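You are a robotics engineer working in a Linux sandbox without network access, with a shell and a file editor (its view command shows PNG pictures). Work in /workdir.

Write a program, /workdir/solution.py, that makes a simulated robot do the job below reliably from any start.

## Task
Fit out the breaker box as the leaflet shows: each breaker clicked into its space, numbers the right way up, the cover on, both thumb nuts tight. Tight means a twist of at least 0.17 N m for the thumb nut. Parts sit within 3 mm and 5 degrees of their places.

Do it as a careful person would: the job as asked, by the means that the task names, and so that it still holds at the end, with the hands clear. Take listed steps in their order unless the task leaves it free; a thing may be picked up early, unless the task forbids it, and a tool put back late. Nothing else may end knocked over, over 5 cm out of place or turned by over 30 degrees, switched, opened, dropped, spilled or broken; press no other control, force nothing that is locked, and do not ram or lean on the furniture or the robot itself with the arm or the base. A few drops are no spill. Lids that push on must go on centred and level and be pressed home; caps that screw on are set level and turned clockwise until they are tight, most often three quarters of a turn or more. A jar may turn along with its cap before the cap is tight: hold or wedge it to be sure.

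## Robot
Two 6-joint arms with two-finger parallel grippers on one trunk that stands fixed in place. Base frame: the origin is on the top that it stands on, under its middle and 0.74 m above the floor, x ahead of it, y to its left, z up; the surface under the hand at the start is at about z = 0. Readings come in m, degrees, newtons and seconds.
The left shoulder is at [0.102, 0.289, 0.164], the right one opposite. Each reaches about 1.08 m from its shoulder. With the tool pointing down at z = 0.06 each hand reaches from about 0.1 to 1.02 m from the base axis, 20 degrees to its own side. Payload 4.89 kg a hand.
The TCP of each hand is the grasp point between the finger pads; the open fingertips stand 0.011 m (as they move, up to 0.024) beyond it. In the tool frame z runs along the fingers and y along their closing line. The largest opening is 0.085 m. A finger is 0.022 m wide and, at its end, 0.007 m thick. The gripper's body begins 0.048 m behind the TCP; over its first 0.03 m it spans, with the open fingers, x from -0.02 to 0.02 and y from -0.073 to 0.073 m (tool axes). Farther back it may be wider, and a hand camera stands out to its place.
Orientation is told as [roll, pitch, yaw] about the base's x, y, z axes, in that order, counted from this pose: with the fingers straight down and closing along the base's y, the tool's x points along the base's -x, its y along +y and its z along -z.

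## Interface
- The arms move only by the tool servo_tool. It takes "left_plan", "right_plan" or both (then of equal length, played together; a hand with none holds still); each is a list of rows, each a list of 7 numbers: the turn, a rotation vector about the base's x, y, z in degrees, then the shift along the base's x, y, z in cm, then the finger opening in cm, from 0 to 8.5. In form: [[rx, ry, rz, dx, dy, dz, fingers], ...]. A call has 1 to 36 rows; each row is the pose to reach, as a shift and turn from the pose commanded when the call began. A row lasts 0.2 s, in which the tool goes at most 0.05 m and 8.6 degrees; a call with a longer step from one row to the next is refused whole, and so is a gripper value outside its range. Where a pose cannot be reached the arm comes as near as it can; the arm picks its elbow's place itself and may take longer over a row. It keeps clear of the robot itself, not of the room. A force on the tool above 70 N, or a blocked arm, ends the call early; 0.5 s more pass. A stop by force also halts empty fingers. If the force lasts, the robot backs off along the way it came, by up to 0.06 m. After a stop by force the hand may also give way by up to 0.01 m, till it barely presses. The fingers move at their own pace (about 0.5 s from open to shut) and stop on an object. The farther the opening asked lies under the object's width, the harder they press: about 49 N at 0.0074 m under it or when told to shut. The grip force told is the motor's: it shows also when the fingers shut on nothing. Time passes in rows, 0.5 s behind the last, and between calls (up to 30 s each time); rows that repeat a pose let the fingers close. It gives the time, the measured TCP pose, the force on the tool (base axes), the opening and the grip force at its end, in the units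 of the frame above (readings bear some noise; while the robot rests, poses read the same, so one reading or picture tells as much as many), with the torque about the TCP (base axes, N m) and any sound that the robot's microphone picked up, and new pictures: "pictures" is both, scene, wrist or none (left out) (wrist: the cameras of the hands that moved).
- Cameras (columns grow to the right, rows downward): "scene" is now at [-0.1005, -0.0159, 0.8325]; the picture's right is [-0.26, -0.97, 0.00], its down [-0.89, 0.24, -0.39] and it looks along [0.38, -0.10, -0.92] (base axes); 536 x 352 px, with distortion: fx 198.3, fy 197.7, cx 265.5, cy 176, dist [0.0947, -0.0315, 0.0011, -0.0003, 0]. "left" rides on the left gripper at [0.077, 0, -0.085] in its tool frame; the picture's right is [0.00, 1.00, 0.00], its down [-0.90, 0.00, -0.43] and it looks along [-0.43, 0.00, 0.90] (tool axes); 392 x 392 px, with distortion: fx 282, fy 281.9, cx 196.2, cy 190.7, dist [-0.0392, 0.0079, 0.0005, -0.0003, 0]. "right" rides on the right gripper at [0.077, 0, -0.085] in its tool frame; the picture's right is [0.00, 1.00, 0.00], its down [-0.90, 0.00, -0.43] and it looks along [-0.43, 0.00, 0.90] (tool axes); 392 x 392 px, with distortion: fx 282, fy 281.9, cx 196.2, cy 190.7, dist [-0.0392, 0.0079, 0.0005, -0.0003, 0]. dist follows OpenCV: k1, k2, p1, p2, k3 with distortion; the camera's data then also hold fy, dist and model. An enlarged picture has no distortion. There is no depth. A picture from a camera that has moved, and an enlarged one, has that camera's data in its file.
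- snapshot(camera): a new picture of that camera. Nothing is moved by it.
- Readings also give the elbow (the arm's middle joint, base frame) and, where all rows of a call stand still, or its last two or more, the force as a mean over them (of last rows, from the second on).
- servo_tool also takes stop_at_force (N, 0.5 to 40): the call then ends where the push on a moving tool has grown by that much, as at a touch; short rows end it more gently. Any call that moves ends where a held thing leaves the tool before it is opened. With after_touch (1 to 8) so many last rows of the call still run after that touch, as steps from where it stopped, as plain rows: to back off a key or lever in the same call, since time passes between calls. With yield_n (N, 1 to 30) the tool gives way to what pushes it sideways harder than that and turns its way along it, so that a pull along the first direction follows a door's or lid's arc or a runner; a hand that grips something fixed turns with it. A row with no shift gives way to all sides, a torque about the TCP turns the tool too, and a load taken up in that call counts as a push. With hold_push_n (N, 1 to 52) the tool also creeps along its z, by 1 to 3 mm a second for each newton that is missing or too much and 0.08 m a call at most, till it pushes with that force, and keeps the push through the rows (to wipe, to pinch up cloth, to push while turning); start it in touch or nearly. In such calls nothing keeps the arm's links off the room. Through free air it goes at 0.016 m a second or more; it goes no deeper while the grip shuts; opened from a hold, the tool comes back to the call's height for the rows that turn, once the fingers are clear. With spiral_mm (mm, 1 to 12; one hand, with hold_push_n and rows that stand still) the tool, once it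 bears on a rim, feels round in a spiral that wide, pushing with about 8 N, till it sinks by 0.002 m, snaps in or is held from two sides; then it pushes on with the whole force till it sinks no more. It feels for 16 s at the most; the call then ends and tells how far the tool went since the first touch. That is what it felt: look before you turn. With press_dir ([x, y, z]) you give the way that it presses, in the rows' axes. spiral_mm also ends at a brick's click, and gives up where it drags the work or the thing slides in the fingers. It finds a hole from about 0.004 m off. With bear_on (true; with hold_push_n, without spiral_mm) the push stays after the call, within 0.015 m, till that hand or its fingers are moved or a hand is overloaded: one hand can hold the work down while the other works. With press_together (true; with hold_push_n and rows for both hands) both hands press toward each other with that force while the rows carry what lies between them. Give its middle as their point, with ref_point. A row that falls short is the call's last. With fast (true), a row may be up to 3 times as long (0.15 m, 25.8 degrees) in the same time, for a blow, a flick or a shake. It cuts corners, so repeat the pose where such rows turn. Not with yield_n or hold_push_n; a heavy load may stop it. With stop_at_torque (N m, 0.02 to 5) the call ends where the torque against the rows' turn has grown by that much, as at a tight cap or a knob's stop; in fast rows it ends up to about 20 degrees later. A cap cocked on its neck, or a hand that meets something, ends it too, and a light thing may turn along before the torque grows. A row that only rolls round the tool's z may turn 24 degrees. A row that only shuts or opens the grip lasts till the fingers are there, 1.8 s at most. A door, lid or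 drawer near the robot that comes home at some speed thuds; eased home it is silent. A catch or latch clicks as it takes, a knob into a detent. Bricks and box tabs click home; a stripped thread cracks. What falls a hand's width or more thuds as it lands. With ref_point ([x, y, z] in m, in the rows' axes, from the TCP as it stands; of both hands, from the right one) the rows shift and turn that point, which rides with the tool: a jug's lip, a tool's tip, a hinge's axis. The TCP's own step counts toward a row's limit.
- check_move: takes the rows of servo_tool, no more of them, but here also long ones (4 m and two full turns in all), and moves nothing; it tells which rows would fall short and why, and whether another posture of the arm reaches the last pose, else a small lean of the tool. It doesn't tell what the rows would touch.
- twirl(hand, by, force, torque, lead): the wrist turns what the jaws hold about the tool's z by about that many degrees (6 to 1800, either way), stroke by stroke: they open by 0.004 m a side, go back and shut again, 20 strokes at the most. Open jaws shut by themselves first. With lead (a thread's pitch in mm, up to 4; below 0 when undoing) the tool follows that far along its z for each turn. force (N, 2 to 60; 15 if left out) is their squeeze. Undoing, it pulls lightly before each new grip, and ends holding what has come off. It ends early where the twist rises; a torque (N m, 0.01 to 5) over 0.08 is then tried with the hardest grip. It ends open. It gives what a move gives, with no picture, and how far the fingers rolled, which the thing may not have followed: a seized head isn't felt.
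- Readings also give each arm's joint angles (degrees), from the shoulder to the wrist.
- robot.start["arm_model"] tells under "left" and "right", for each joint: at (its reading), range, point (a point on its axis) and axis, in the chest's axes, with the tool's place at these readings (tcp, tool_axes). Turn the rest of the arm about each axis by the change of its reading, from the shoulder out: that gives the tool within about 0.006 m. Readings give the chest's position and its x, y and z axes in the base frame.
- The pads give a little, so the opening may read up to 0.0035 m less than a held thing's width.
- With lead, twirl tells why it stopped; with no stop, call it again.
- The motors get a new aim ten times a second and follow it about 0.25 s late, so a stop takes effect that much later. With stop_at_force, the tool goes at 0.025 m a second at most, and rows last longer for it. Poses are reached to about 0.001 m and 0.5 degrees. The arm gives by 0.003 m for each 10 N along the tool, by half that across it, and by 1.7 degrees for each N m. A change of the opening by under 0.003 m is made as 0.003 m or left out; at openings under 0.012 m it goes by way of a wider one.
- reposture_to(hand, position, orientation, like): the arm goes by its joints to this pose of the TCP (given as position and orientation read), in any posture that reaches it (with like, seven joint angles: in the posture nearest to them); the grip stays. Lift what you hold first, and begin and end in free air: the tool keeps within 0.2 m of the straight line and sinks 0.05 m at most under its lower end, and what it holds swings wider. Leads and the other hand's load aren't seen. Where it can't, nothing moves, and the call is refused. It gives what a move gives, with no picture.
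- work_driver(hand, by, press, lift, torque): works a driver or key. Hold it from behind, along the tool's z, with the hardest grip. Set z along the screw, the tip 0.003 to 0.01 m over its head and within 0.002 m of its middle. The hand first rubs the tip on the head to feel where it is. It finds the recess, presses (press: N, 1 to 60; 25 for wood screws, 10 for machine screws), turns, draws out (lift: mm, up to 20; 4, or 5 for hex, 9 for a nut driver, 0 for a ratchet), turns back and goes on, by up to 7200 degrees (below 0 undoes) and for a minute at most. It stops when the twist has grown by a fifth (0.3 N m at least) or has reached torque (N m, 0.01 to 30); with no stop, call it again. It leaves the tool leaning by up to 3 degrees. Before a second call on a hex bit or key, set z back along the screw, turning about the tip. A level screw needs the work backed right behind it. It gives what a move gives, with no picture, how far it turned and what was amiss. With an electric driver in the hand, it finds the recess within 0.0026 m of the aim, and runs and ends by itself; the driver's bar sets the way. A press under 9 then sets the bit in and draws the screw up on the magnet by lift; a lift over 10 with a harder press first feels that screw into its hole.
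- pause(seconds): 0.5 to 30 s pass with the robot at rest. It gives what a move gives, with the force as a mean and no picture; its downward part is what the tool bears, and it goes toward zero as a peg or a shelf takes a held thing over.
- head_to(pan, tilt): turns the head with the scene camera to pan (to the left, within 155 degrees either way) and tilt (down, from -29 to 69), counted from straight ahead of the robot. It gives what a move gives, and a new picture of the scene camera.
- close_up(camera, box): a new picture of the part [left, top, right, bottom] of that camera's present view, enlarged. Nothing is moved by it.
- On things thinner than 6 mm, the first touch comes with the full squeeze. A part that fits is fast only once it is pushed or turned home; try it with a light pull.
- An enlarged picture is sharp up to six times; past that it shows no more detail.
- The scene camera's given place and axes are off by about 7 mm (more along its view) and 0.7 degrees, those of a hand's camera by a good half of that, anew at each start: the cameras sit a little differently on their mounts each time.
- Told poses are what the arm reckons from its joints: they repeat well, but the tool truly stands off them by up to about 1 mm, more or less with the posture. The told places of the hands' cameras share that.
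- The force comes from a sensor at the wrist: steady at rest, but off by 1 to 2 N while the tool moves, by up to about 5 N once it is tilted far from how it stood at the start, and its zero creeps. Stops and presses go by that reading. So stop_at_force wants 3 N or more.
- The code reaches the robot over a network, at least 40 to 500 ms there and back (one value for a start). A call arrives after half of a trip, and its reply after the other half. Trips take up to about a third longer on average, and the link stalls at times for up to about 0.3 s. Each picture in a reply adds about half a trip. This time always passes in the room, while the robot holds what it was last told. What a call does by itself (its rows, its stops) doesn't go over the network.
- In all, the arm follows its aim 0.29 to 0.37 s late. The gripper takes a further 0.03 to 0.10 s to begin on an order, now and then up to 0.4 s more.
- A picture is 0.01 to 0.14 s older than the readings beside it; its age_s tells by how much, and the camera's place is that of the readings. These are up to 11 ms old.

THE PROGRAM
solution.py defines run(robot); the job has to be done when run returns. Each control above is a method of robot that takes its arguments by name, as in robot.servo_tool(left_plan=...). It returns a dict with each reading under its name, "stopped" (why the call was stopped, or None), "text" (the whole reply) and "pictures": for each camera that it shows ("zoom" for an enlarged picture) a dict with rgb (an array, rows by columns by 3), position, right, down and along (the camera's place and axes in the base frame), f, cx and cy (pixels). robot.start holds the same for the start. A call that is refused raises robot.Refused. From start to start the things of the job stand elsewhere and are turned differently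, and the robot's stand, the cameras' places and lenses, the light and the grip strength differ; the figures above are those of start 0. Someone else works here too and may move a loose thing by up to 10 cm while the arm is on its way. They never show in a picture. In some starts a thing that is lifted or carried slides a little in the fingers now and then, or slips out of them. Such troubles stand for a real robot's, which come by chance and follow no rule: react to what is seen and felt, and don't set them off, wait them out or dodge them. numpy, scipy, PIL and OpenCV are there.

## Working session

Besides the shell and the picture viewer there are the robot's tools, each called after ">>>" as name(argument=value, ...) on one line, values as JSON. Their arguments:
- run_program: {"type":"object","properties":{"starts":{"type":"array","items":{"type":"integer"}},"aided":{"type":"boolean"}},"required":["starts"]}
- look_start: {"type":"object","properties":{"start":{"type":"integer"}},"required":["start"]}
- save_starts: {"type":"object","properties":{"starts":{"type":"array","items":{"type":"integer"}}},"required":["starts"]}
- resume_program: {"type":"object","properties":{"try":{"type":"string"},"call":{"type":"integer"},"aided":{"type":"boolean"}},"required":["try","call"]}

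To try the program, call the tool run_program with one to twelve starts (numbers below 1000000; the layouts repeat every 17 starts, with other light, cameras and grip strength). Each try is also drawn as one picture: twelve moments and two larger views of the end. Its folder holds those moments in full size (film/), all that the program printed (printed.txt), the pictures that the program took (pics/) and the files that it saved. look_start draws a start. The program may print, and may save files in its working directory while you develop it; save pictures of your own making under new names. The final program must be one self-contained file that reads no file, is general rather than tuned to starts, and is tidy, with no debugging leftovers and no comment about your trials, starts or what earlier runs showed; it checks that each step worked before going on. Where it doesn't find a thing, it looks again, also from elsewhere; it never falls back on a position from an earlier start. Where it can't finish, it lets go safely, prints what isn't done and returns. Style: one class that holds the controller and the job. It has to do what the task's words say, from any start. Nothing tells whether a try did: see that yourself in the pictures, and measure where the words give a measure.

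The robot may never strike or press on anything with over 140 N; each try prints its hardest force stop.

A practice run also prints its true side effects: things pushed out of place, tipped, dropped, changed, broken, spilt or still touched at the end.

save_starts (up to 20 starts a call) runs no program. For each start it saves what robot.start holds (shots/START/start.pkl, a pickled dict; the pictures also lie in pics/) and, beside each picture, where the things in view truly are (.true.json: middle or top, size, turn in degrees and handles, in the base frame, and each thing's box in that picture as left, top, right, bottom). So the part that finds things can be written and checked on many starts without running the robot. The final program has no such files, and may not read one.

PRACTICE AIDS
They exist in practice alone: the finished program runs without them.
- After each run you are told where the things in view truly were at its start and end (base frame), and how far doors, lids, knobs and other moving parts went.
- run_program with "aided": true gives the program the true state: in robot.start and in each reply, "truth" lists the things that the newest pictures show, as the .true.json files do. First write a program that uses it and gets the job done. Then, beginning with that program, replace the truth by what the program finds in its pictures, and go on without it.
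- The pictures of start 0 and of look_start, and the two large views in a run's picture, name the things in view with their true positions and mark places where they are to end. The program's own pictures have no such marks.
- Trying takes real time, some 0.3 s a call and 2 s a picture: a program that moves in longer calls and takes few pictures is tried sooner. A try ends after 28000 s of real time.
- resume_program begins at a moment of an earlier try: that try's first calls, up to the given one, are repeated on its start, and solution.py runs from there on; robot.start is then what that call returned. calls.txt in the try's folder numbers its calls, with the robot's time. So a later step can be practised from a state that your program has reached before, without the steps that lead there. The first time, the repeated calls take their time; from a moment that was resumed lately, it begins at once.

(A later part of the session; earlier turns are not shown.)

>>> run_program(starts=[343,344,345,346,347,348,349,350,351,352,353,354], aided=false)

```text
start 343: the program ran to its end; ended at 1081 s after 328 calls; force stops 0; side effects: none; picture: runs/038_start343/film.png
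truly, at the start (base frame, m): breaker box middle [0.264, -0.023, 0.034], turned 144.0 degrees; slotted steel cover middle [0.331, -0.344, 0.036], turned -101.0 degrees; ground-fault breaker middle [0.24, 0.171, 0.044], turned -84.0 degrees; single breaker middle [0.331, 0.348, 0.044], turned -84.0 degrees; ground-fault breaker middle [0.337, 0.291, 0.044], turned -84.0 degrees; single breaker middle [0.384, 0.172, 0.021], turned -74.0 degrees; single breaker middle [0.233, 0.232, 0.044], turned -84.0 degrees; ground-fault breaker middle [0.344, 0.234, 0.044], turned -84.0 degrees; thumb nut middle [0.211, -0.225, 0.017], turned 149.0 degrees; thumb nut middle [0.199, -0.342, 0.017], turned -32.0 degrees; leaflet middle [0.56, -0.05, 0.133], turned -90.0 degrees; cover board middle [0.302, -0.338, 0.012], turned -101.0 degrees; breaker board middle [0.286, 0.257, 0.005], turned -84.0 degrees; work light cord middle [0.819, -0.436, 0.052]
truly, at the end (base frame, m): breaker box middle [0.262, -0.022, 0.034], turned 144.0 degrees; slotted steel cover middle [0.263, -0.021, 0.07], turned 144.0 degrees; ground-fault breaker middle [0.334, -0.075, 0.046], turned 144.0 degrees; single breaker middle [0.232, 0.001, 0.046], turned 144.0 degrees; double breaker middle [0.283, -0.037, 0.046], turned 143.0 degrees; ground-fault breaker middle [0.191, 0.031, 0.046], turned 144.0 degrees; single breaker middle [0.211, 0.016, 0.046], turned 144.0 degrees; single breaker middle [0.314, -0.06, 0.046], turned 144.0 degrees; ground-fault breaker middle [0.252, -0.015, 0.046], turned 144.0 degrees; thumb nut middle [0.222, -0.077, 0.067], turned 162.0 degrees; thumb nut middle [0.303, 0.033, 0.067], turned 52.0 degrees
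Done: the breakers have clicked in, the cover is on and both nuts are tight.

start 344: the program ran to its end; ended at 1335 s after 459 calls; force stops 0; side effects: none; picture: runs/038_start344/film.png
truly, at the start (base frame, m): breaker box middle [0.294, -0.018, 0.034], turned -17.0 degrees; slotted steel cover middle [0.35, -0.355, 0.036], turned -94.0 degrees; ground-fault breaker middle [0.262, 0.184, 0.021], turned 44.0 degrees; single breaker middle [0.426, 0.385, 0.016], turned 35.0 degrees; double breaker middle [0.223, 0.352, 0.034], turned 101.0 degrees; ground-fault breaker middle [0.412, 0.291, 0.018], turned 0.0 degrees; single breaker middle [0.34, 0.174, 0.044], turned -90.0 degrees; single breaker middle [0.23, 0.242, 0.044], turned -90.0 degrees; ground-fault breaker middle [0.417, 0.214, 0.018], turned 0.0 degrees; thumb nut middle [0.153, -0.281, 0.008], turned 57.0 degrees; thumb nut middle [0.197, -0.304, 0.011], turned 21.0 degrees; leaflet middle [0.56, -0.05, 0.133], turned -90.0 degrees
truly, at the end (base frame, m): breaker box middle [0.293, -0.018, 0.034], turned -17.0 degrees; slotted steel cover middle [0.293, -0.019, 0.07], turned -17.0 degrees; ground-fault breaker middle [0.305, -0.022, 0.046], turned -17.0 degrees; single breaker middle [0.354, -0.037, 0.046], turned -16.0 degrees; double breaker middle [0.269, -0.011, 0.046], turned -17.0 degrees; ground-fault breaker middle [0.208, 0.008, 0.046], turned -16.0 degrees; single breaker middle [0.232, 0.0, 0.046], turned -17.0 degrees; single breaker middle [0.329, -0.029, 0.046], turned -17.0 degrees; ground-fault breaker middle [0.378, -0.044, 0.046], turned -17.0 degrees; thumb nut middle [0.313, 0.047, 0.067], turned 107.0 degrees; thumb nut middle [0.273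, -0.083, 0.067], turned -24.0 degrees
Trouble: the ground-fault has been moved.
Done: the breakers have clicked in, the cover is on and both nuts are tight.

start 345: the program ran to its end; ended at 1577 s after 527 calls; force stops 0; side effects: none; picture: runs/038_start345/film.png
truly, at the start (base frame, m): breaker box middle [0.306, -0.058, 0.034], turned -122.0 degrees; slotted steel cover middle [0.335, -0.382, 0.036], turned -80.0 degrees; ground-fault breaker middle [0.219, 0.157, 0.021], turned -96.0 degrees; single breaker middle [0.342, 0.373, 0.018], turned 84.0 degrees; ground-fault breaker middle [0.331, 0.277, 0.044], turned -96.0 degrees; single breaker middle [0.343, 0.149, 0.021], turned -110.0 degrees; single breaker middle [0.216, 0.243, 0.044], turned -96.0 degrees; ground-fault breaker middle [0.324, 0.22, 0.044], turned -96.0 degrees; thumb nut middle [0.197, -0.31, 0.017], turned -129.0 degrees; thumb nut middle [0.09, -0.221, 0.008], turned -146.0 degrees; leaflet middle [0.56, -0.05, 0.133], turned -90.0 degrees
truly, at the end (base frame, m): breaker box middle [0.306, -0.057, 0.034], turned -122.0 degrees; slotted steel cover middle [0.305, -0.056, 0.07], turned -122.0 degrees; ground-fault breaker middle [0.259, -0.132, 0.046], turned -122.0 degrees; single breaker middle [0.272, -0.111, 0.046], turned -122.0 degrees; double breaker middle [0.319, -0.035, 0.046], turned -122.0 degrees; ground-fault breaker middle [0.352, 0.019, 0.046], turned -122.0 degrees; single breaker middle [0.285, -0.089, 0.046], turned -122.0 degrees; single breaker middle [0.339, -0.003, 0.046], turned -122.0 degrees; ground-fault breaker middle [0.299, -0.068, 0.046], turned -122.0 degrees; thumb nut middle [0.248, -0.021, 0.067], turned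 -129.0 degrees; thumb nut middle [0.363, -0.093, 0.067], turned 64.0 degrees
Trouble: the left arm doesn't reach the double that way.
Trouble: the left arm doesn't reach the double that way.
Trouble: the double has slipped out.
Trouble: the ground-fault has slipped out.
Trouble: the ground-fault has slipped out.
Done: the breakers have clicked in, the cover is on and both nuts are tight.

start 346: the program ran to its end; ended at 1519 s after 488 calls; force stops 0; side effects: none; picture: runs/038_start346/film.png
truly, at the start (base frame, m): breaker box middle [0.287, -0.083, 0.034], turned -9.0 degrees; slotted steel cover middle [0.332, -0.356, 0.036], turned -87.0 degrees; ground-fault breaker middle [0.249, 0.133, 0.017], turned -90.0 degrees; single breaker middle [0.347, 0.394, 0.017], turned 90.0 degrees; double breaker middle [0.205, 0.339, 0.034], turned 134.0 degrees; ground-fault breaker middle [0.426, 0.31, 0.012], turned -39.0 degrees; single breaker middle [0.423, 0.17, 0.013], turned -1.0 degrees; single breaker middle [0.202, 0.256, 0.021], turned -180.0 degrees; ground-fault breaker middle [0.374, 0.219, 0.021], turned 90.0 degrees; thumb nut middle [0.106, -0.271, 0.008], turned 89.0 degrees; leaflet middle [0.56, -0.05, 0.133], turned -90.0 degrees
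truly, at the end (base frame, m): breaker box middle [0.286, -0.083, 0.034], turned -9.0 degrees; slotted steel cover middle [0.286, -0.082, 0.07], turned -9.0 degrees; ground-fault breaker middle [0.299, -0.085, 0.046], turned -9.0 degrees; single breaker middle [0.349, -0.093, 0.046], turned -9.0 degrees; double breaker middle [0.261, -0.078, 0.046], turned -9.0 degrees; ground-fault breaker middle [0.199, -0.068, 0.046], turned -9.0 degrees; single breaker middle [0.224, -0.072, 0.046], turned -9.0 degrees; single breaker middle [0.324, -0.089, 0.046], turned -9.0 degrees; ground-fault breaker middle [0.374, -0.097, 0.046], turned -9.0 degrees; thumb nut middle [0.275, -0.15, 0.067], turned 35.0 degrees; thumb nut middle [0.297, -0.016, 0.067], turned 133.0 degrees
Done: the breakers have clicked in, the cover is on and both nuts are tight.

start 347: the program ran to its end; ended at 1246 s after 407 calls; force stops 0; side effects: none; picture: runs/038_start347/film.png
truly, at the start (base frame, m): breaker box middle [0.266, -0.07, 0.034], turned 31.0 degrees; slotted steel cover middle [0.348, -0.375, 0.036], turned -90.0 degrees; ground-fault breaker middle [0.244, 0.146, 0.018], turned -92.0 degrees; single breaker middle [0.354, 0.375, 0.021], turned 84.0 degrees; ground-fault breaker middle [0.329, 0.303, 0.044], turned -88.0 degrees; single breaker middle [0.351, 0.174, 0.021], turned -44.0 degrees; single breaker middle [0.224, 0.264, 0.021], turned -2.0 degrees; ground-fault breaker middle [0.332, 0.245, 0.044], turned -88.0 degrees; thumb nut middle [0.159, -0.256, 0.008], turned -131.0 degrees; thumb nut middle [0.097, -0.281, 0.008], turned 133.0 degrees; leaflet middle [0.551, 0.014, 0.133], turned -90.0 degrees
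truly, at the end (base frame, m): breaker box middle [0.266, -0.069, 0.034], turned 31.0 degrees; slotted steel cover middle [0.266, -0.07, 0.07], turned 30.0 degrees; ground-fault breaker middle [0.342, -0.024, 0.046], turned 31.0 degrees; single breaker middle [0.32, -0.037, 0.046], turned 31.0 degrees; double breaker middle [0.244, -0.082, 0.046], turned 31.0 degrees; ground-fault breaker middle [0.189, -0.115, 0.046], turned 31.0 degrees; single breaker middle [0.298, -0.05, 0.046], turned 31.0 degrees; single breaker middle [0.211, -0.102, 0.046], turned 31.0 degrees; ground-fault breaker middle [0.277, -0.063, 0.046], turned 31.0 degrees; thumb nut middle [0.231, -0.011, 0.067], turned -159.0 degrees; thumb nut middle [0.3, -0.128, 0.067], turned 133.0 degrees
Done: the breakers have clicked in, the cover is on and both nuts are tight.

start 348: the program ran to its end; ended at 1299 s after 430 calls; force stops 0; side effects: none; picture: runs/038_start348/film.png
truly, at the start (base frame, m): breaker box middle [0.248, -0.122, 0.034], turned 113.0 degrees; slotted steel cover middle [0.285, -0.431, 0.036], turned -101.0 degrees; ground-fault breaker middle [0.154, 0.107, 0.044], turned -92.0 degrees; single breaker middle [0.229, 0.305, 0.019], turned 88.0 degrees; ground-fault breaker middle [0.268, 0.211, 0.044], turned -92.0 degrees; single breaker middle [0.329, 0.088, 0.019], turned -2.0 degrees; single breaker middle [0.156, 0.169, 0.044], turned -92.0 degrees; ground-fault breaker middle [0.259, 0.14, 0.021], turned -174.0 degrees; thumb nut middle [0.176, -0.356, 0.017], turned -17.0 degrees; leaflet middle [0.51, -0.1, 0.133], turned -90.0 degrees; cover board middle [0.256, -0.425, 0.012], turned -101.0 degrees; breaker board middle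 [0.212, 0.185, 0.005], turned -92.0 degrees
truly, at the end (base frame, m): breaker box middle [0.247, -0.123, 0.034], turned 113.0 degrees; slotted steel cover middle [0.248, -0.124, 0.07], turned 114.0 degrees; ground-fault breaker middle [0.242, -0.111, 0.046], turned 113.0 degrees; single breaker middle [0.222, -0.064, 0.046], turned 113.0 degrees; double breaker middle [0.257, -0.146, 0.046], turned 113.0 degrees; ground-fault breaker middle [0.283, -0.204, 0.046], turned 113.0 degrees; single breaker middle [0.232, -0.088, 0.046], turned 113.0 degrees; single breaker middle [0.272, -0.181, 0.046], turned 113.0 degrees; ground-fault breaker middle [0.212, -0.041, 0.046], turned 113.0 degrees; thumb nut middle [0.31, -0.096, 0.067], turned 91.0 degrees; thumb nut middle [0.185, -0.15, 0.067], turned -13.0 degrees
Trouble: the single can't be set down there as it sits in the fingers.
Trouble: the right arm doesn't reach the nut that way.
Done: the breakers have clicked in, the cover is on and both nuts are tight.

start 349: the program ran to its end; ended at 1146 s after 380 calls; force stops 0; side effects: none; picture: runs/038_start349/film.png
truly, at the start (base frame, m): breaker box middle [0.278, -0.032, 0.034], turned -26.0 degrees; slotted steel cover middle [0.325, -0.404, 0.036], turned -93.0 degrees; ground-fault breaker middle [0.244, 0.197, 0.044], turned -85.0 degrees; single breaker middle [0.372, 0.372, 0.021], turned 43.0 degrees; double breaker middle [0.228, 0.338, 0.034], turned 63.0 degrees; ground-fault breaker middle [0.344, 0.315, 0.044], turned -85.0 degrees; single breaker middle [0.432, 0.251, 0.016], turned 5.0 degrees; single breaker middle [0.238, 0.258, 0.044], turned -85.0 degrees; ground-fault breaker middle [0.349,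 0.257, 0.044], turned -85.0 degrees; thumb nut middle [0.186, -0.293, 0.017], turned -32.0 degrees; thumb nut middle [0.076, -0.291, 0.008], turned -39.0 degrees; leaflet middle [0.554, -0.073, 0.133], turned -91.0 degrees; breaker board middle [0.292, 0.281, 0.005], turned -85.0 degrees
truly, at the end (base frame, m): breaker box middle [0.278, -0.031, 0.034], turned -26.0 degrees; slotted steel cover middle [0.277, -0.032, 0.07], turned -26.0 degrees; ground-fault breaker middle [0.358, -0.07, 0.046], turned -26.0 degrees; single breaker middle [0.312, -0.048, 0.046], turned -26.0 degrees; double breaker middle [0.255, -0.02, 0.046], turned -26.0 degrees; ground-fault breaker middle [0.198, 0.007, 0.046], turned -26.0 degrees; single breaker middle [0.335, -0.059, 0.046], turned -26.0 degrees; single breaker middle [0.221, -0.004, 0.046], turned -26.0 degrees; ground-fault breaker middle [0.289, -0.037, 0.046], turned -26.0 degrees; thumb nut middle [0.308, 0.03, 0.067], turned 22.0 degrees; thumb nut middle [0.248, -0.093, 0.067], turned -64.0 degrees
Trouble: the single has been moved.
Done: the breakers have clicked in, the cover is on and both nuts are tight.

start 350: the program ran to its end; ended at 1320 s after 458 calls; force stops 0; side effects: none; picture: runs/038_start350/film.png
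truly, at the start (base frame, m): breaker box middle [0.291, -0.021, 0.034], turned -162.0 degrees; slotted steel cover middle [0.332, -0.284, 0.036], turned -91.0 degrees; ground-fault breaker middle [0.244, 0.175, 0.021], turned -142.0 degrees; single breaker middle [0.33, 0.396, 0.017], turned 90.0 degrees; double breaker middle [0.201, 0.32, 0.034], turned 165.0 degrees; ground-fault breaker middle [0.341, 0.263, 0.021], turned -85.0 degrees; single breaker middle [0.386, 0.166, 0.021], turned -53.0 degrees; single breaker middle [0.23, 0.242, 0.044], turned -90.0 degrees; ground-fault breaker middle [0.418, 0.243, 0.013], turned -3.0 degrees; thumb nut middle [0.114, -0.248, 0.008], turned 177.0 degrees; leaflet middle [0.56, -0.05, 0.133], turned -90.0 degrees
truly, at the end (base frame, m): breaker box middle [0.29, -0.021, 0.034], turned -162.0 degrees; slotted steel cover middle [0.29, -0.021, 0.07], turned -163.0 degrees; ground-fault breaker middle [0.205, -0.048, 0.046], turned -162.0 degrees; single breaker middle [0.229, -0.04, 0.046], turned -162.0 degrees; double breaker middle [0.314, -0.013, 0.046], turned -162.0 degrees; ground-fault breaker middle [0.375, 0.006, 0.046], turned -162.0 degrees; single breaker middle [0.254, -0.032, 0.046], turned -162.0 degrees; single breaker middle [0.351, -0.002, 0.046], turned -162.0 degrees; ground-fault breaker middle [0.278, -0.025, 0.046], turned -162.0 degrees; thumb nut middle [0.311, -0.086, 0.066], turned 101.0 degrees; thumb nut middle [0.27, 0.044, 0.066], turned 16.0 degrees
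Done: the breakers have clicked in, the cover is on and both nuts are tight.

start 351: the program ran to its end; ended at 1398 s after 447 calls; force stops 0; side effects: none; picture: runs/038_start351/film.png
truly, at the start (base frame, m): breaker box middle [0.272, -0.022, 0.034], turned -167.0 degrees; slotted steel cover middle [0.336, -0.356, 0.036], turned -103.0 degrees; ground-fault breaker middle [0.241, 0.187, 0.044], turned -93.0 degrees; single breaker middle [0.409, 0.391, 0.018], turned 87.0 degrees; ground-fault breaker middle [0.357, 0.29, 0.044], turned -93.0 degrees; single breaker middle [0.371, 0.164, 0.021], turned -83.0 degrees; single breaker middle [0.244, 0.249, 0.044], turned -93.0 degrees; ground-fault breaker middle [0.424, 0.217, 0.018], turned -3.0 degrees; thumb nut middle [0.007, -0.266, 0.008], turned -26.0 degrees; thumb nut middle [0.201, -0.394, 0.017], turned -163.0 degrees; leaflet middle [0.56, -0.05, 0.133], turned -90.0 degrees
truly, at the end (base frame, m): breaker box middle [0.271, -0.022, 0.034], turned -167.0 degrees; slotted steel cover middle [0.271, -0.021, 0.07], turned -167.0 degrees; ground-fault breaker middle [0.259, -0.025, 0.046], turned -167.0 degrees; single breaker middle [0.21, -0.036, 0.046], turned -167.0 degrees; double breaker middle [0.296, -0.016, 0.046], turned -167.0 degrees; ground-fault breaker middle [0.358, -0.002, 0.046], turned -167.0 degrees; single breaker middle [0.234, -0.03, 0.046], turned -167.0 degrees; single breaker middle [0.333, -0.007, 0.046], turned -167.0 degrees; ground-fault breaker middle [0.185, -0.042, 0.046], turned -167.0 degrees; thumb nut middle [0.287, -0.088, 0.067], turned 4.0 degrees; thumb nut middle [0.256, 0.044, 0.067], turned 9.0 degrees
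Trouble: the ground-fault has slipped out.
Done: the breakers have clicked in, the cover is on and both nuts are tight.

start 352: the program ran to its end; ended at 1035 s after 343 calls; force stops 0; side effects: none; picture: runs/038_start352/film.png
truly, at the start (base frame, m): breaker box middle [0.271, -0.056, 0.034], turned 162.0 degrees; slotted steel cover middle [0.324, -0.387, 0.036], turned -83.0 degrees; ground-fault breaker middle [0.239, 0.178, 0.044], turned -84.0 degrees; single breaker middle [0.288, 0.37, 0.021], turned 96.0 degrees; ground-fault breaker middle [0.337, 0.299, 0.044], turned -84.0 degrees; single breaker middle [0.334, 0.166, 0.021], turned -86.0 degrees; single breaker middle [0.233, 0.24, 0.044], turned -84.0 degrees; ground-fault breaker middle [0.343, 0.241, 0.044], turned -84.0 degrees; thumb nut middle [0.15, -0.231, 0.008], turned 57.0 degrees; thumb nut middle [0.044, -0.231, 0.008], turned -119.0 degrees; leaflet middle [0.544, -0.053, 0.133], turned -90.0 degrees; cover board middle [0.294, -0.391, 0.012], turned -83.0 degrees; breaker board middle [0.286, 0.264, 0.005], turned -84.0 degrees; work light cord middle [0.819, -0.436, 0.052]
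truly, at the end (base frame, m): breaker box middle [0.27, -0.055, 0.034], turned 162.0 degrees; slotted steel cover middle [0.27, -0.055, 0.07], turned 162.0 degrees; ground-fault breaker middle [0.186, -0.028, 0.046], turned 162.0 degrees; single breaker middle [0.234, -0.044, 0.046], turned 163.0 degrees; double breaker middle [0.294, -0.063, 0.046], turned 162.0 degrees; ground-fault breaker middle [0.355, -0.083, 0.046], turned 162.0 degrees; single breaker middle [0.21, -0.036, 0.046], turned 162.0 degrees; single breaker middle [0.331, -0.075, 0.046], turned 163.0 degrees; ground-fault breaker middle [0.258, -0.051, 0.046], turned 162.0 degrees; thumb nut middle [0.249, -0.12, 0.067], turned 38.0 degrees; thumb nut middle [0.291, 0.009, 0.067], turned -96.0 degrees
Done: the breakers have clicked in, the cover is on and both nuts are tight.

start 353: the program ran to its end; ended at 1107 s after 362 calls; force stops 0; side effects: none; picture: runs/038_start353/film.png
truly, at the start (base frame, m): breaker box middle [0.313, 0.043, 0.034], turned 5.0 degrees; slotted steel cover middle [0.343, -0.291, 0.036], turned -91.0 degrees; ground-fault breaker middle [0.23, 0.18, 0.044], turned -90.0 degrees; single breaker middle [0.403, 0.387, 0.018], turned 43.0 degrees; ground-fault breaker middle [0.417, 0.271, 0.018], turned 0.0 degrees; single breaker middle [0.34, 0.174, 0.044], turned -90.0 degrees; single breaker middle [0.23, 0.242, 0.044], turned -90.0 degrees; ground-fault breaker middle [0.34, 0.231, 0.044], turned -90.0 degrees; thumb nut middle [0.123, -0.221, 0.008], turned -31.0 degrees; thumb nut middle [0.221, -0.232, 0.017], turned -8.0 degrees; leaflet middle [0.56, -0.05, 0.133], turned -90.0 degrees; cover board middle [0.313,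 -0.29, 0.012], turned -91.0 degrees
truly, at the end (base frame, m): breaker box middle [0.312, 0.043, 0.034], turned 5.0 degrees; slotted steel cover middle [0.313, 0.043, 0.07], turned 5.0 degrees; ground-fault breaker middle [0.325, 0.044, 0.046], turned 6.0 degrees; single breaker middle [0.376, 0.049, 0.046], turned 6.0 degrees; double breaker middle [0.287, 0.041, 0.046], turned 5.0 degrees; ground-fault breaker middle [0.401, 0.051, 0.046], turned 5.0 degrees; single breaker middle [0.35, 0.047, 0.046], turned 5.0 degrees; single breaker middle [0.249, 0.037, 0.046], turned 5.0 degrees; ground-fault breaker middle [0.224, 0.035, 0.046], turned 6.0 degrees; thumb nut middle [0.319, -0.025, 0.067], turned -40.0 degrees; thumb nut middle [0.306, 0.111, 0.067], turned -17.0 degrees
Trouble: the fingers missed the single.
Done: the breakers have clicked in, the cover is on and both nuts are tight.

start 354: the program ran to its end; ended at 1270 s after 412 calls; force stops 0; side effects: none; picture: runs/038_start354/film.png
truly, at the start (base frame, m): breaker box middle [0.308, 0.008, 0.034], turned 169.0 degrees; slotted steel cover middle [0.316, -0.293, 0.036], turned -83.0 degrees; ground-fault breaker middle [0.21, 0.271, 0.044], turned -94.0 degrees; single breaker middle [0.332, 0.428, 0.044], turned -94.0 degrees; double breaker middle [0.205, 0.424, 0.034], turned 55.0 degrees; ground-fault breaker middle [0.328, 0.372, 0.044], turned -94.0 degrees; single breaker middle [0.319, 0.257, 0.044], turned -94.0 degrees; single breaker middle [0.215, 0.333, 0.044], turned -94.0 degrees; ground-fault breaker middle [0.3, 0.316, 0.021], turned 129.0 degrees; thumb nut middle [0.113, -0.18, 0.008], turned 154.0 degrees; thumb nut middle [0.018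, -0.206, 0.008], turned 38.0 degrees; leaflet middle [0.56, 0.05, 0.133], turned -90.0 degrees
truly, at the end (base frame, m): breaker box middle [0.307, 0.008, 0.034], turned 169.0 degrees; slotted steel cover middle [0.306, 0.008, 0.07], turned 169.0 degrees; ground-fault breaker middle [0.295, 0.011, 0.046], turned 169.0 degrees; single breaker middle [0.37, -0.004, 0.046], turned 169.0 degrees; double breaker middle [0.332, 0.003, 0.046], turned 169.0 degrees; ground-fault breaker middle [0.395, -0.008, 0.046], turned 169.0 degrees; single breaker middle [0.27, 0.015, 0.046], turned 169.0 degrees; single breaker middle [0.245, 0.02, 0.046], turned 169.0 degrees; ground-fault breaker middle [0.22, 0.025, 0.046], turned 169.0 degrees; thumb nut middle [0.294, -0.059, 0.067], turned 154.0 degrees; thumb nut middle [0.32, 0.075, 0.067], turned 109.0 degrees
Trouble: the double has slipped out.
Done: the breakers have clicked in, the cover is on and both nuts are tight.
```

```bash
cd /workdir && cp solution.py tmp/solution_038.py && cat > tmp/chk38.py <<'EOF'
import numpy as np
D={
343:"262 -22 144|c 263 -21 144|g 334 -75 144|s 232 1 144|d 283 -37 143|g 191 31 144|s 211 16 144|s 314 -60 144|g 252 -15 144|n 222 -77 0|n 303 33 0",
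344:"293 -18 -17|c 293 -19 -17|g 305 -22 -17|s 354 -37 -16|d 269 -11 -17|g 208 8 -16|s 232 0 -17|s 329 -29 -17|g 378 -44 -17|n 313 47 0|n 273 -83 0",
345:"306 -57 -122|c 305 -56 -122|g 259 -132 -122|s 272 -111 -122|d 319 -35 -122|g 352 19 -122|s 285 -89 -122|s 339 -3 -122|g 299 -68 -122|n 248 -21 0|n 363 -93 0",
346:"286 -83 -9|c 286 -82 -9|g 299 -85 -9|s 349 -93 -9|d 261 -78 -9|g 199 -68 -9|s 224 -72 -9|s 324 -89 -9|g 374 -97 -9|n 275 -150 0|n 297 -16 0",
347:"266 -69 31|c 266 -70 30|g 342 -24 31|s 320 -37 31|d 244 -82 31|g 189 -115 31|s 298 -50 31|s 211 -102 31|g 277 -63 31|n 231 -11 0|n 300 -128 0",
348:"247 -123 113|c 248 -124 114|g 242 -111 113|s 222 -64 113|d 257 -146 113|g 283 -204 113|s 232 -88 113|s 272 -181 113|g 212 -41 113|n 310 -96 0|n 185 -150 0",
349:"278 -31 -26|c 277 -32 -26|g 358 -70 -26|s 312 -48 -26|d 255 -20 -26|g 198 7 -26|s 335 -59 -26|s 221 -4 -26|g 289 -37 -26|n 308 30 0|n 248 -93 0",
350:"290 -21 -162|c 290 -21 -163|g 205 -48 -162|s 229 -40 -162|d 314 -13 -162|g 375 6 -162|s 254 -32 -162|s 351 -2 -162|g 278 -25 -162|n 311 -86 0|n 270 44 0",
351:"271 -22 -167|c 271 -21 -167|g 259 -25 -167|s 210 -36 -167|d 296 -16 -167|g 358 -2 -167|s 234 -30 -167|s 333 -7 -167|g 185 -42 -167|n 287 -88 0|n 256 44 0",
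352:"270 -55 162|c 270 -55 162|g 186 -28 162|s 234 -44 163|d 294 -63 162|g 355 -83 162|s 210 -36 162|s 331 -75 163|g 258 -51 162|n 249 -120 0|n 291 9 0",
353:"312 43 5|c 313 43 5|g 325 44 6|s 376 49 6|d 287 41 5|g 401 51 5|s 350 47 5|s 249 37 5|g 224 35 6|n 319 -25 0|n 306 111 0",
354:"307 8 169|c 306 8 169|g 295 11 169|s 370 -4 169|d 332 3 169|g 395 -8 169|s 270 15 169|s 245 20 169|g 220 25 169|n 294 -59 0|n 320 75 0"}
EOF
sed -n '/^P=/,$p' tmp/chk23.py >> tmp/chk38.py; python tmp/chk38.py
```

```text
343 places filled 10 worst mm 1.4 worst deg 1.0
344 places filled 10 worst mm 1.0 worst deg 1.0
345 places filled 10 worst mm 1.4 worst deg 0.0
346 places filled 10 worst mm 1.4 worst deg 0.0
347 places filled 10 worst mm 1.2 worst deg 1.0
348 places filled 10 worst mm 1.5 worst deg 1.0
349 places filled 10 worst mm 1.4 worst deg 0.0
350 places filled 10 worst mm 1.1 worst deg 1.0
351 places filled 10 worst mm 1.0 worst deg 0.0
352 places filled 10 worst mm 0.8 worst deg 1.0
353 places filled 10 worst mm 1.1 worst deg 1.0
354 places filled 10 worst mm 1.2 worst deg 0.0
```

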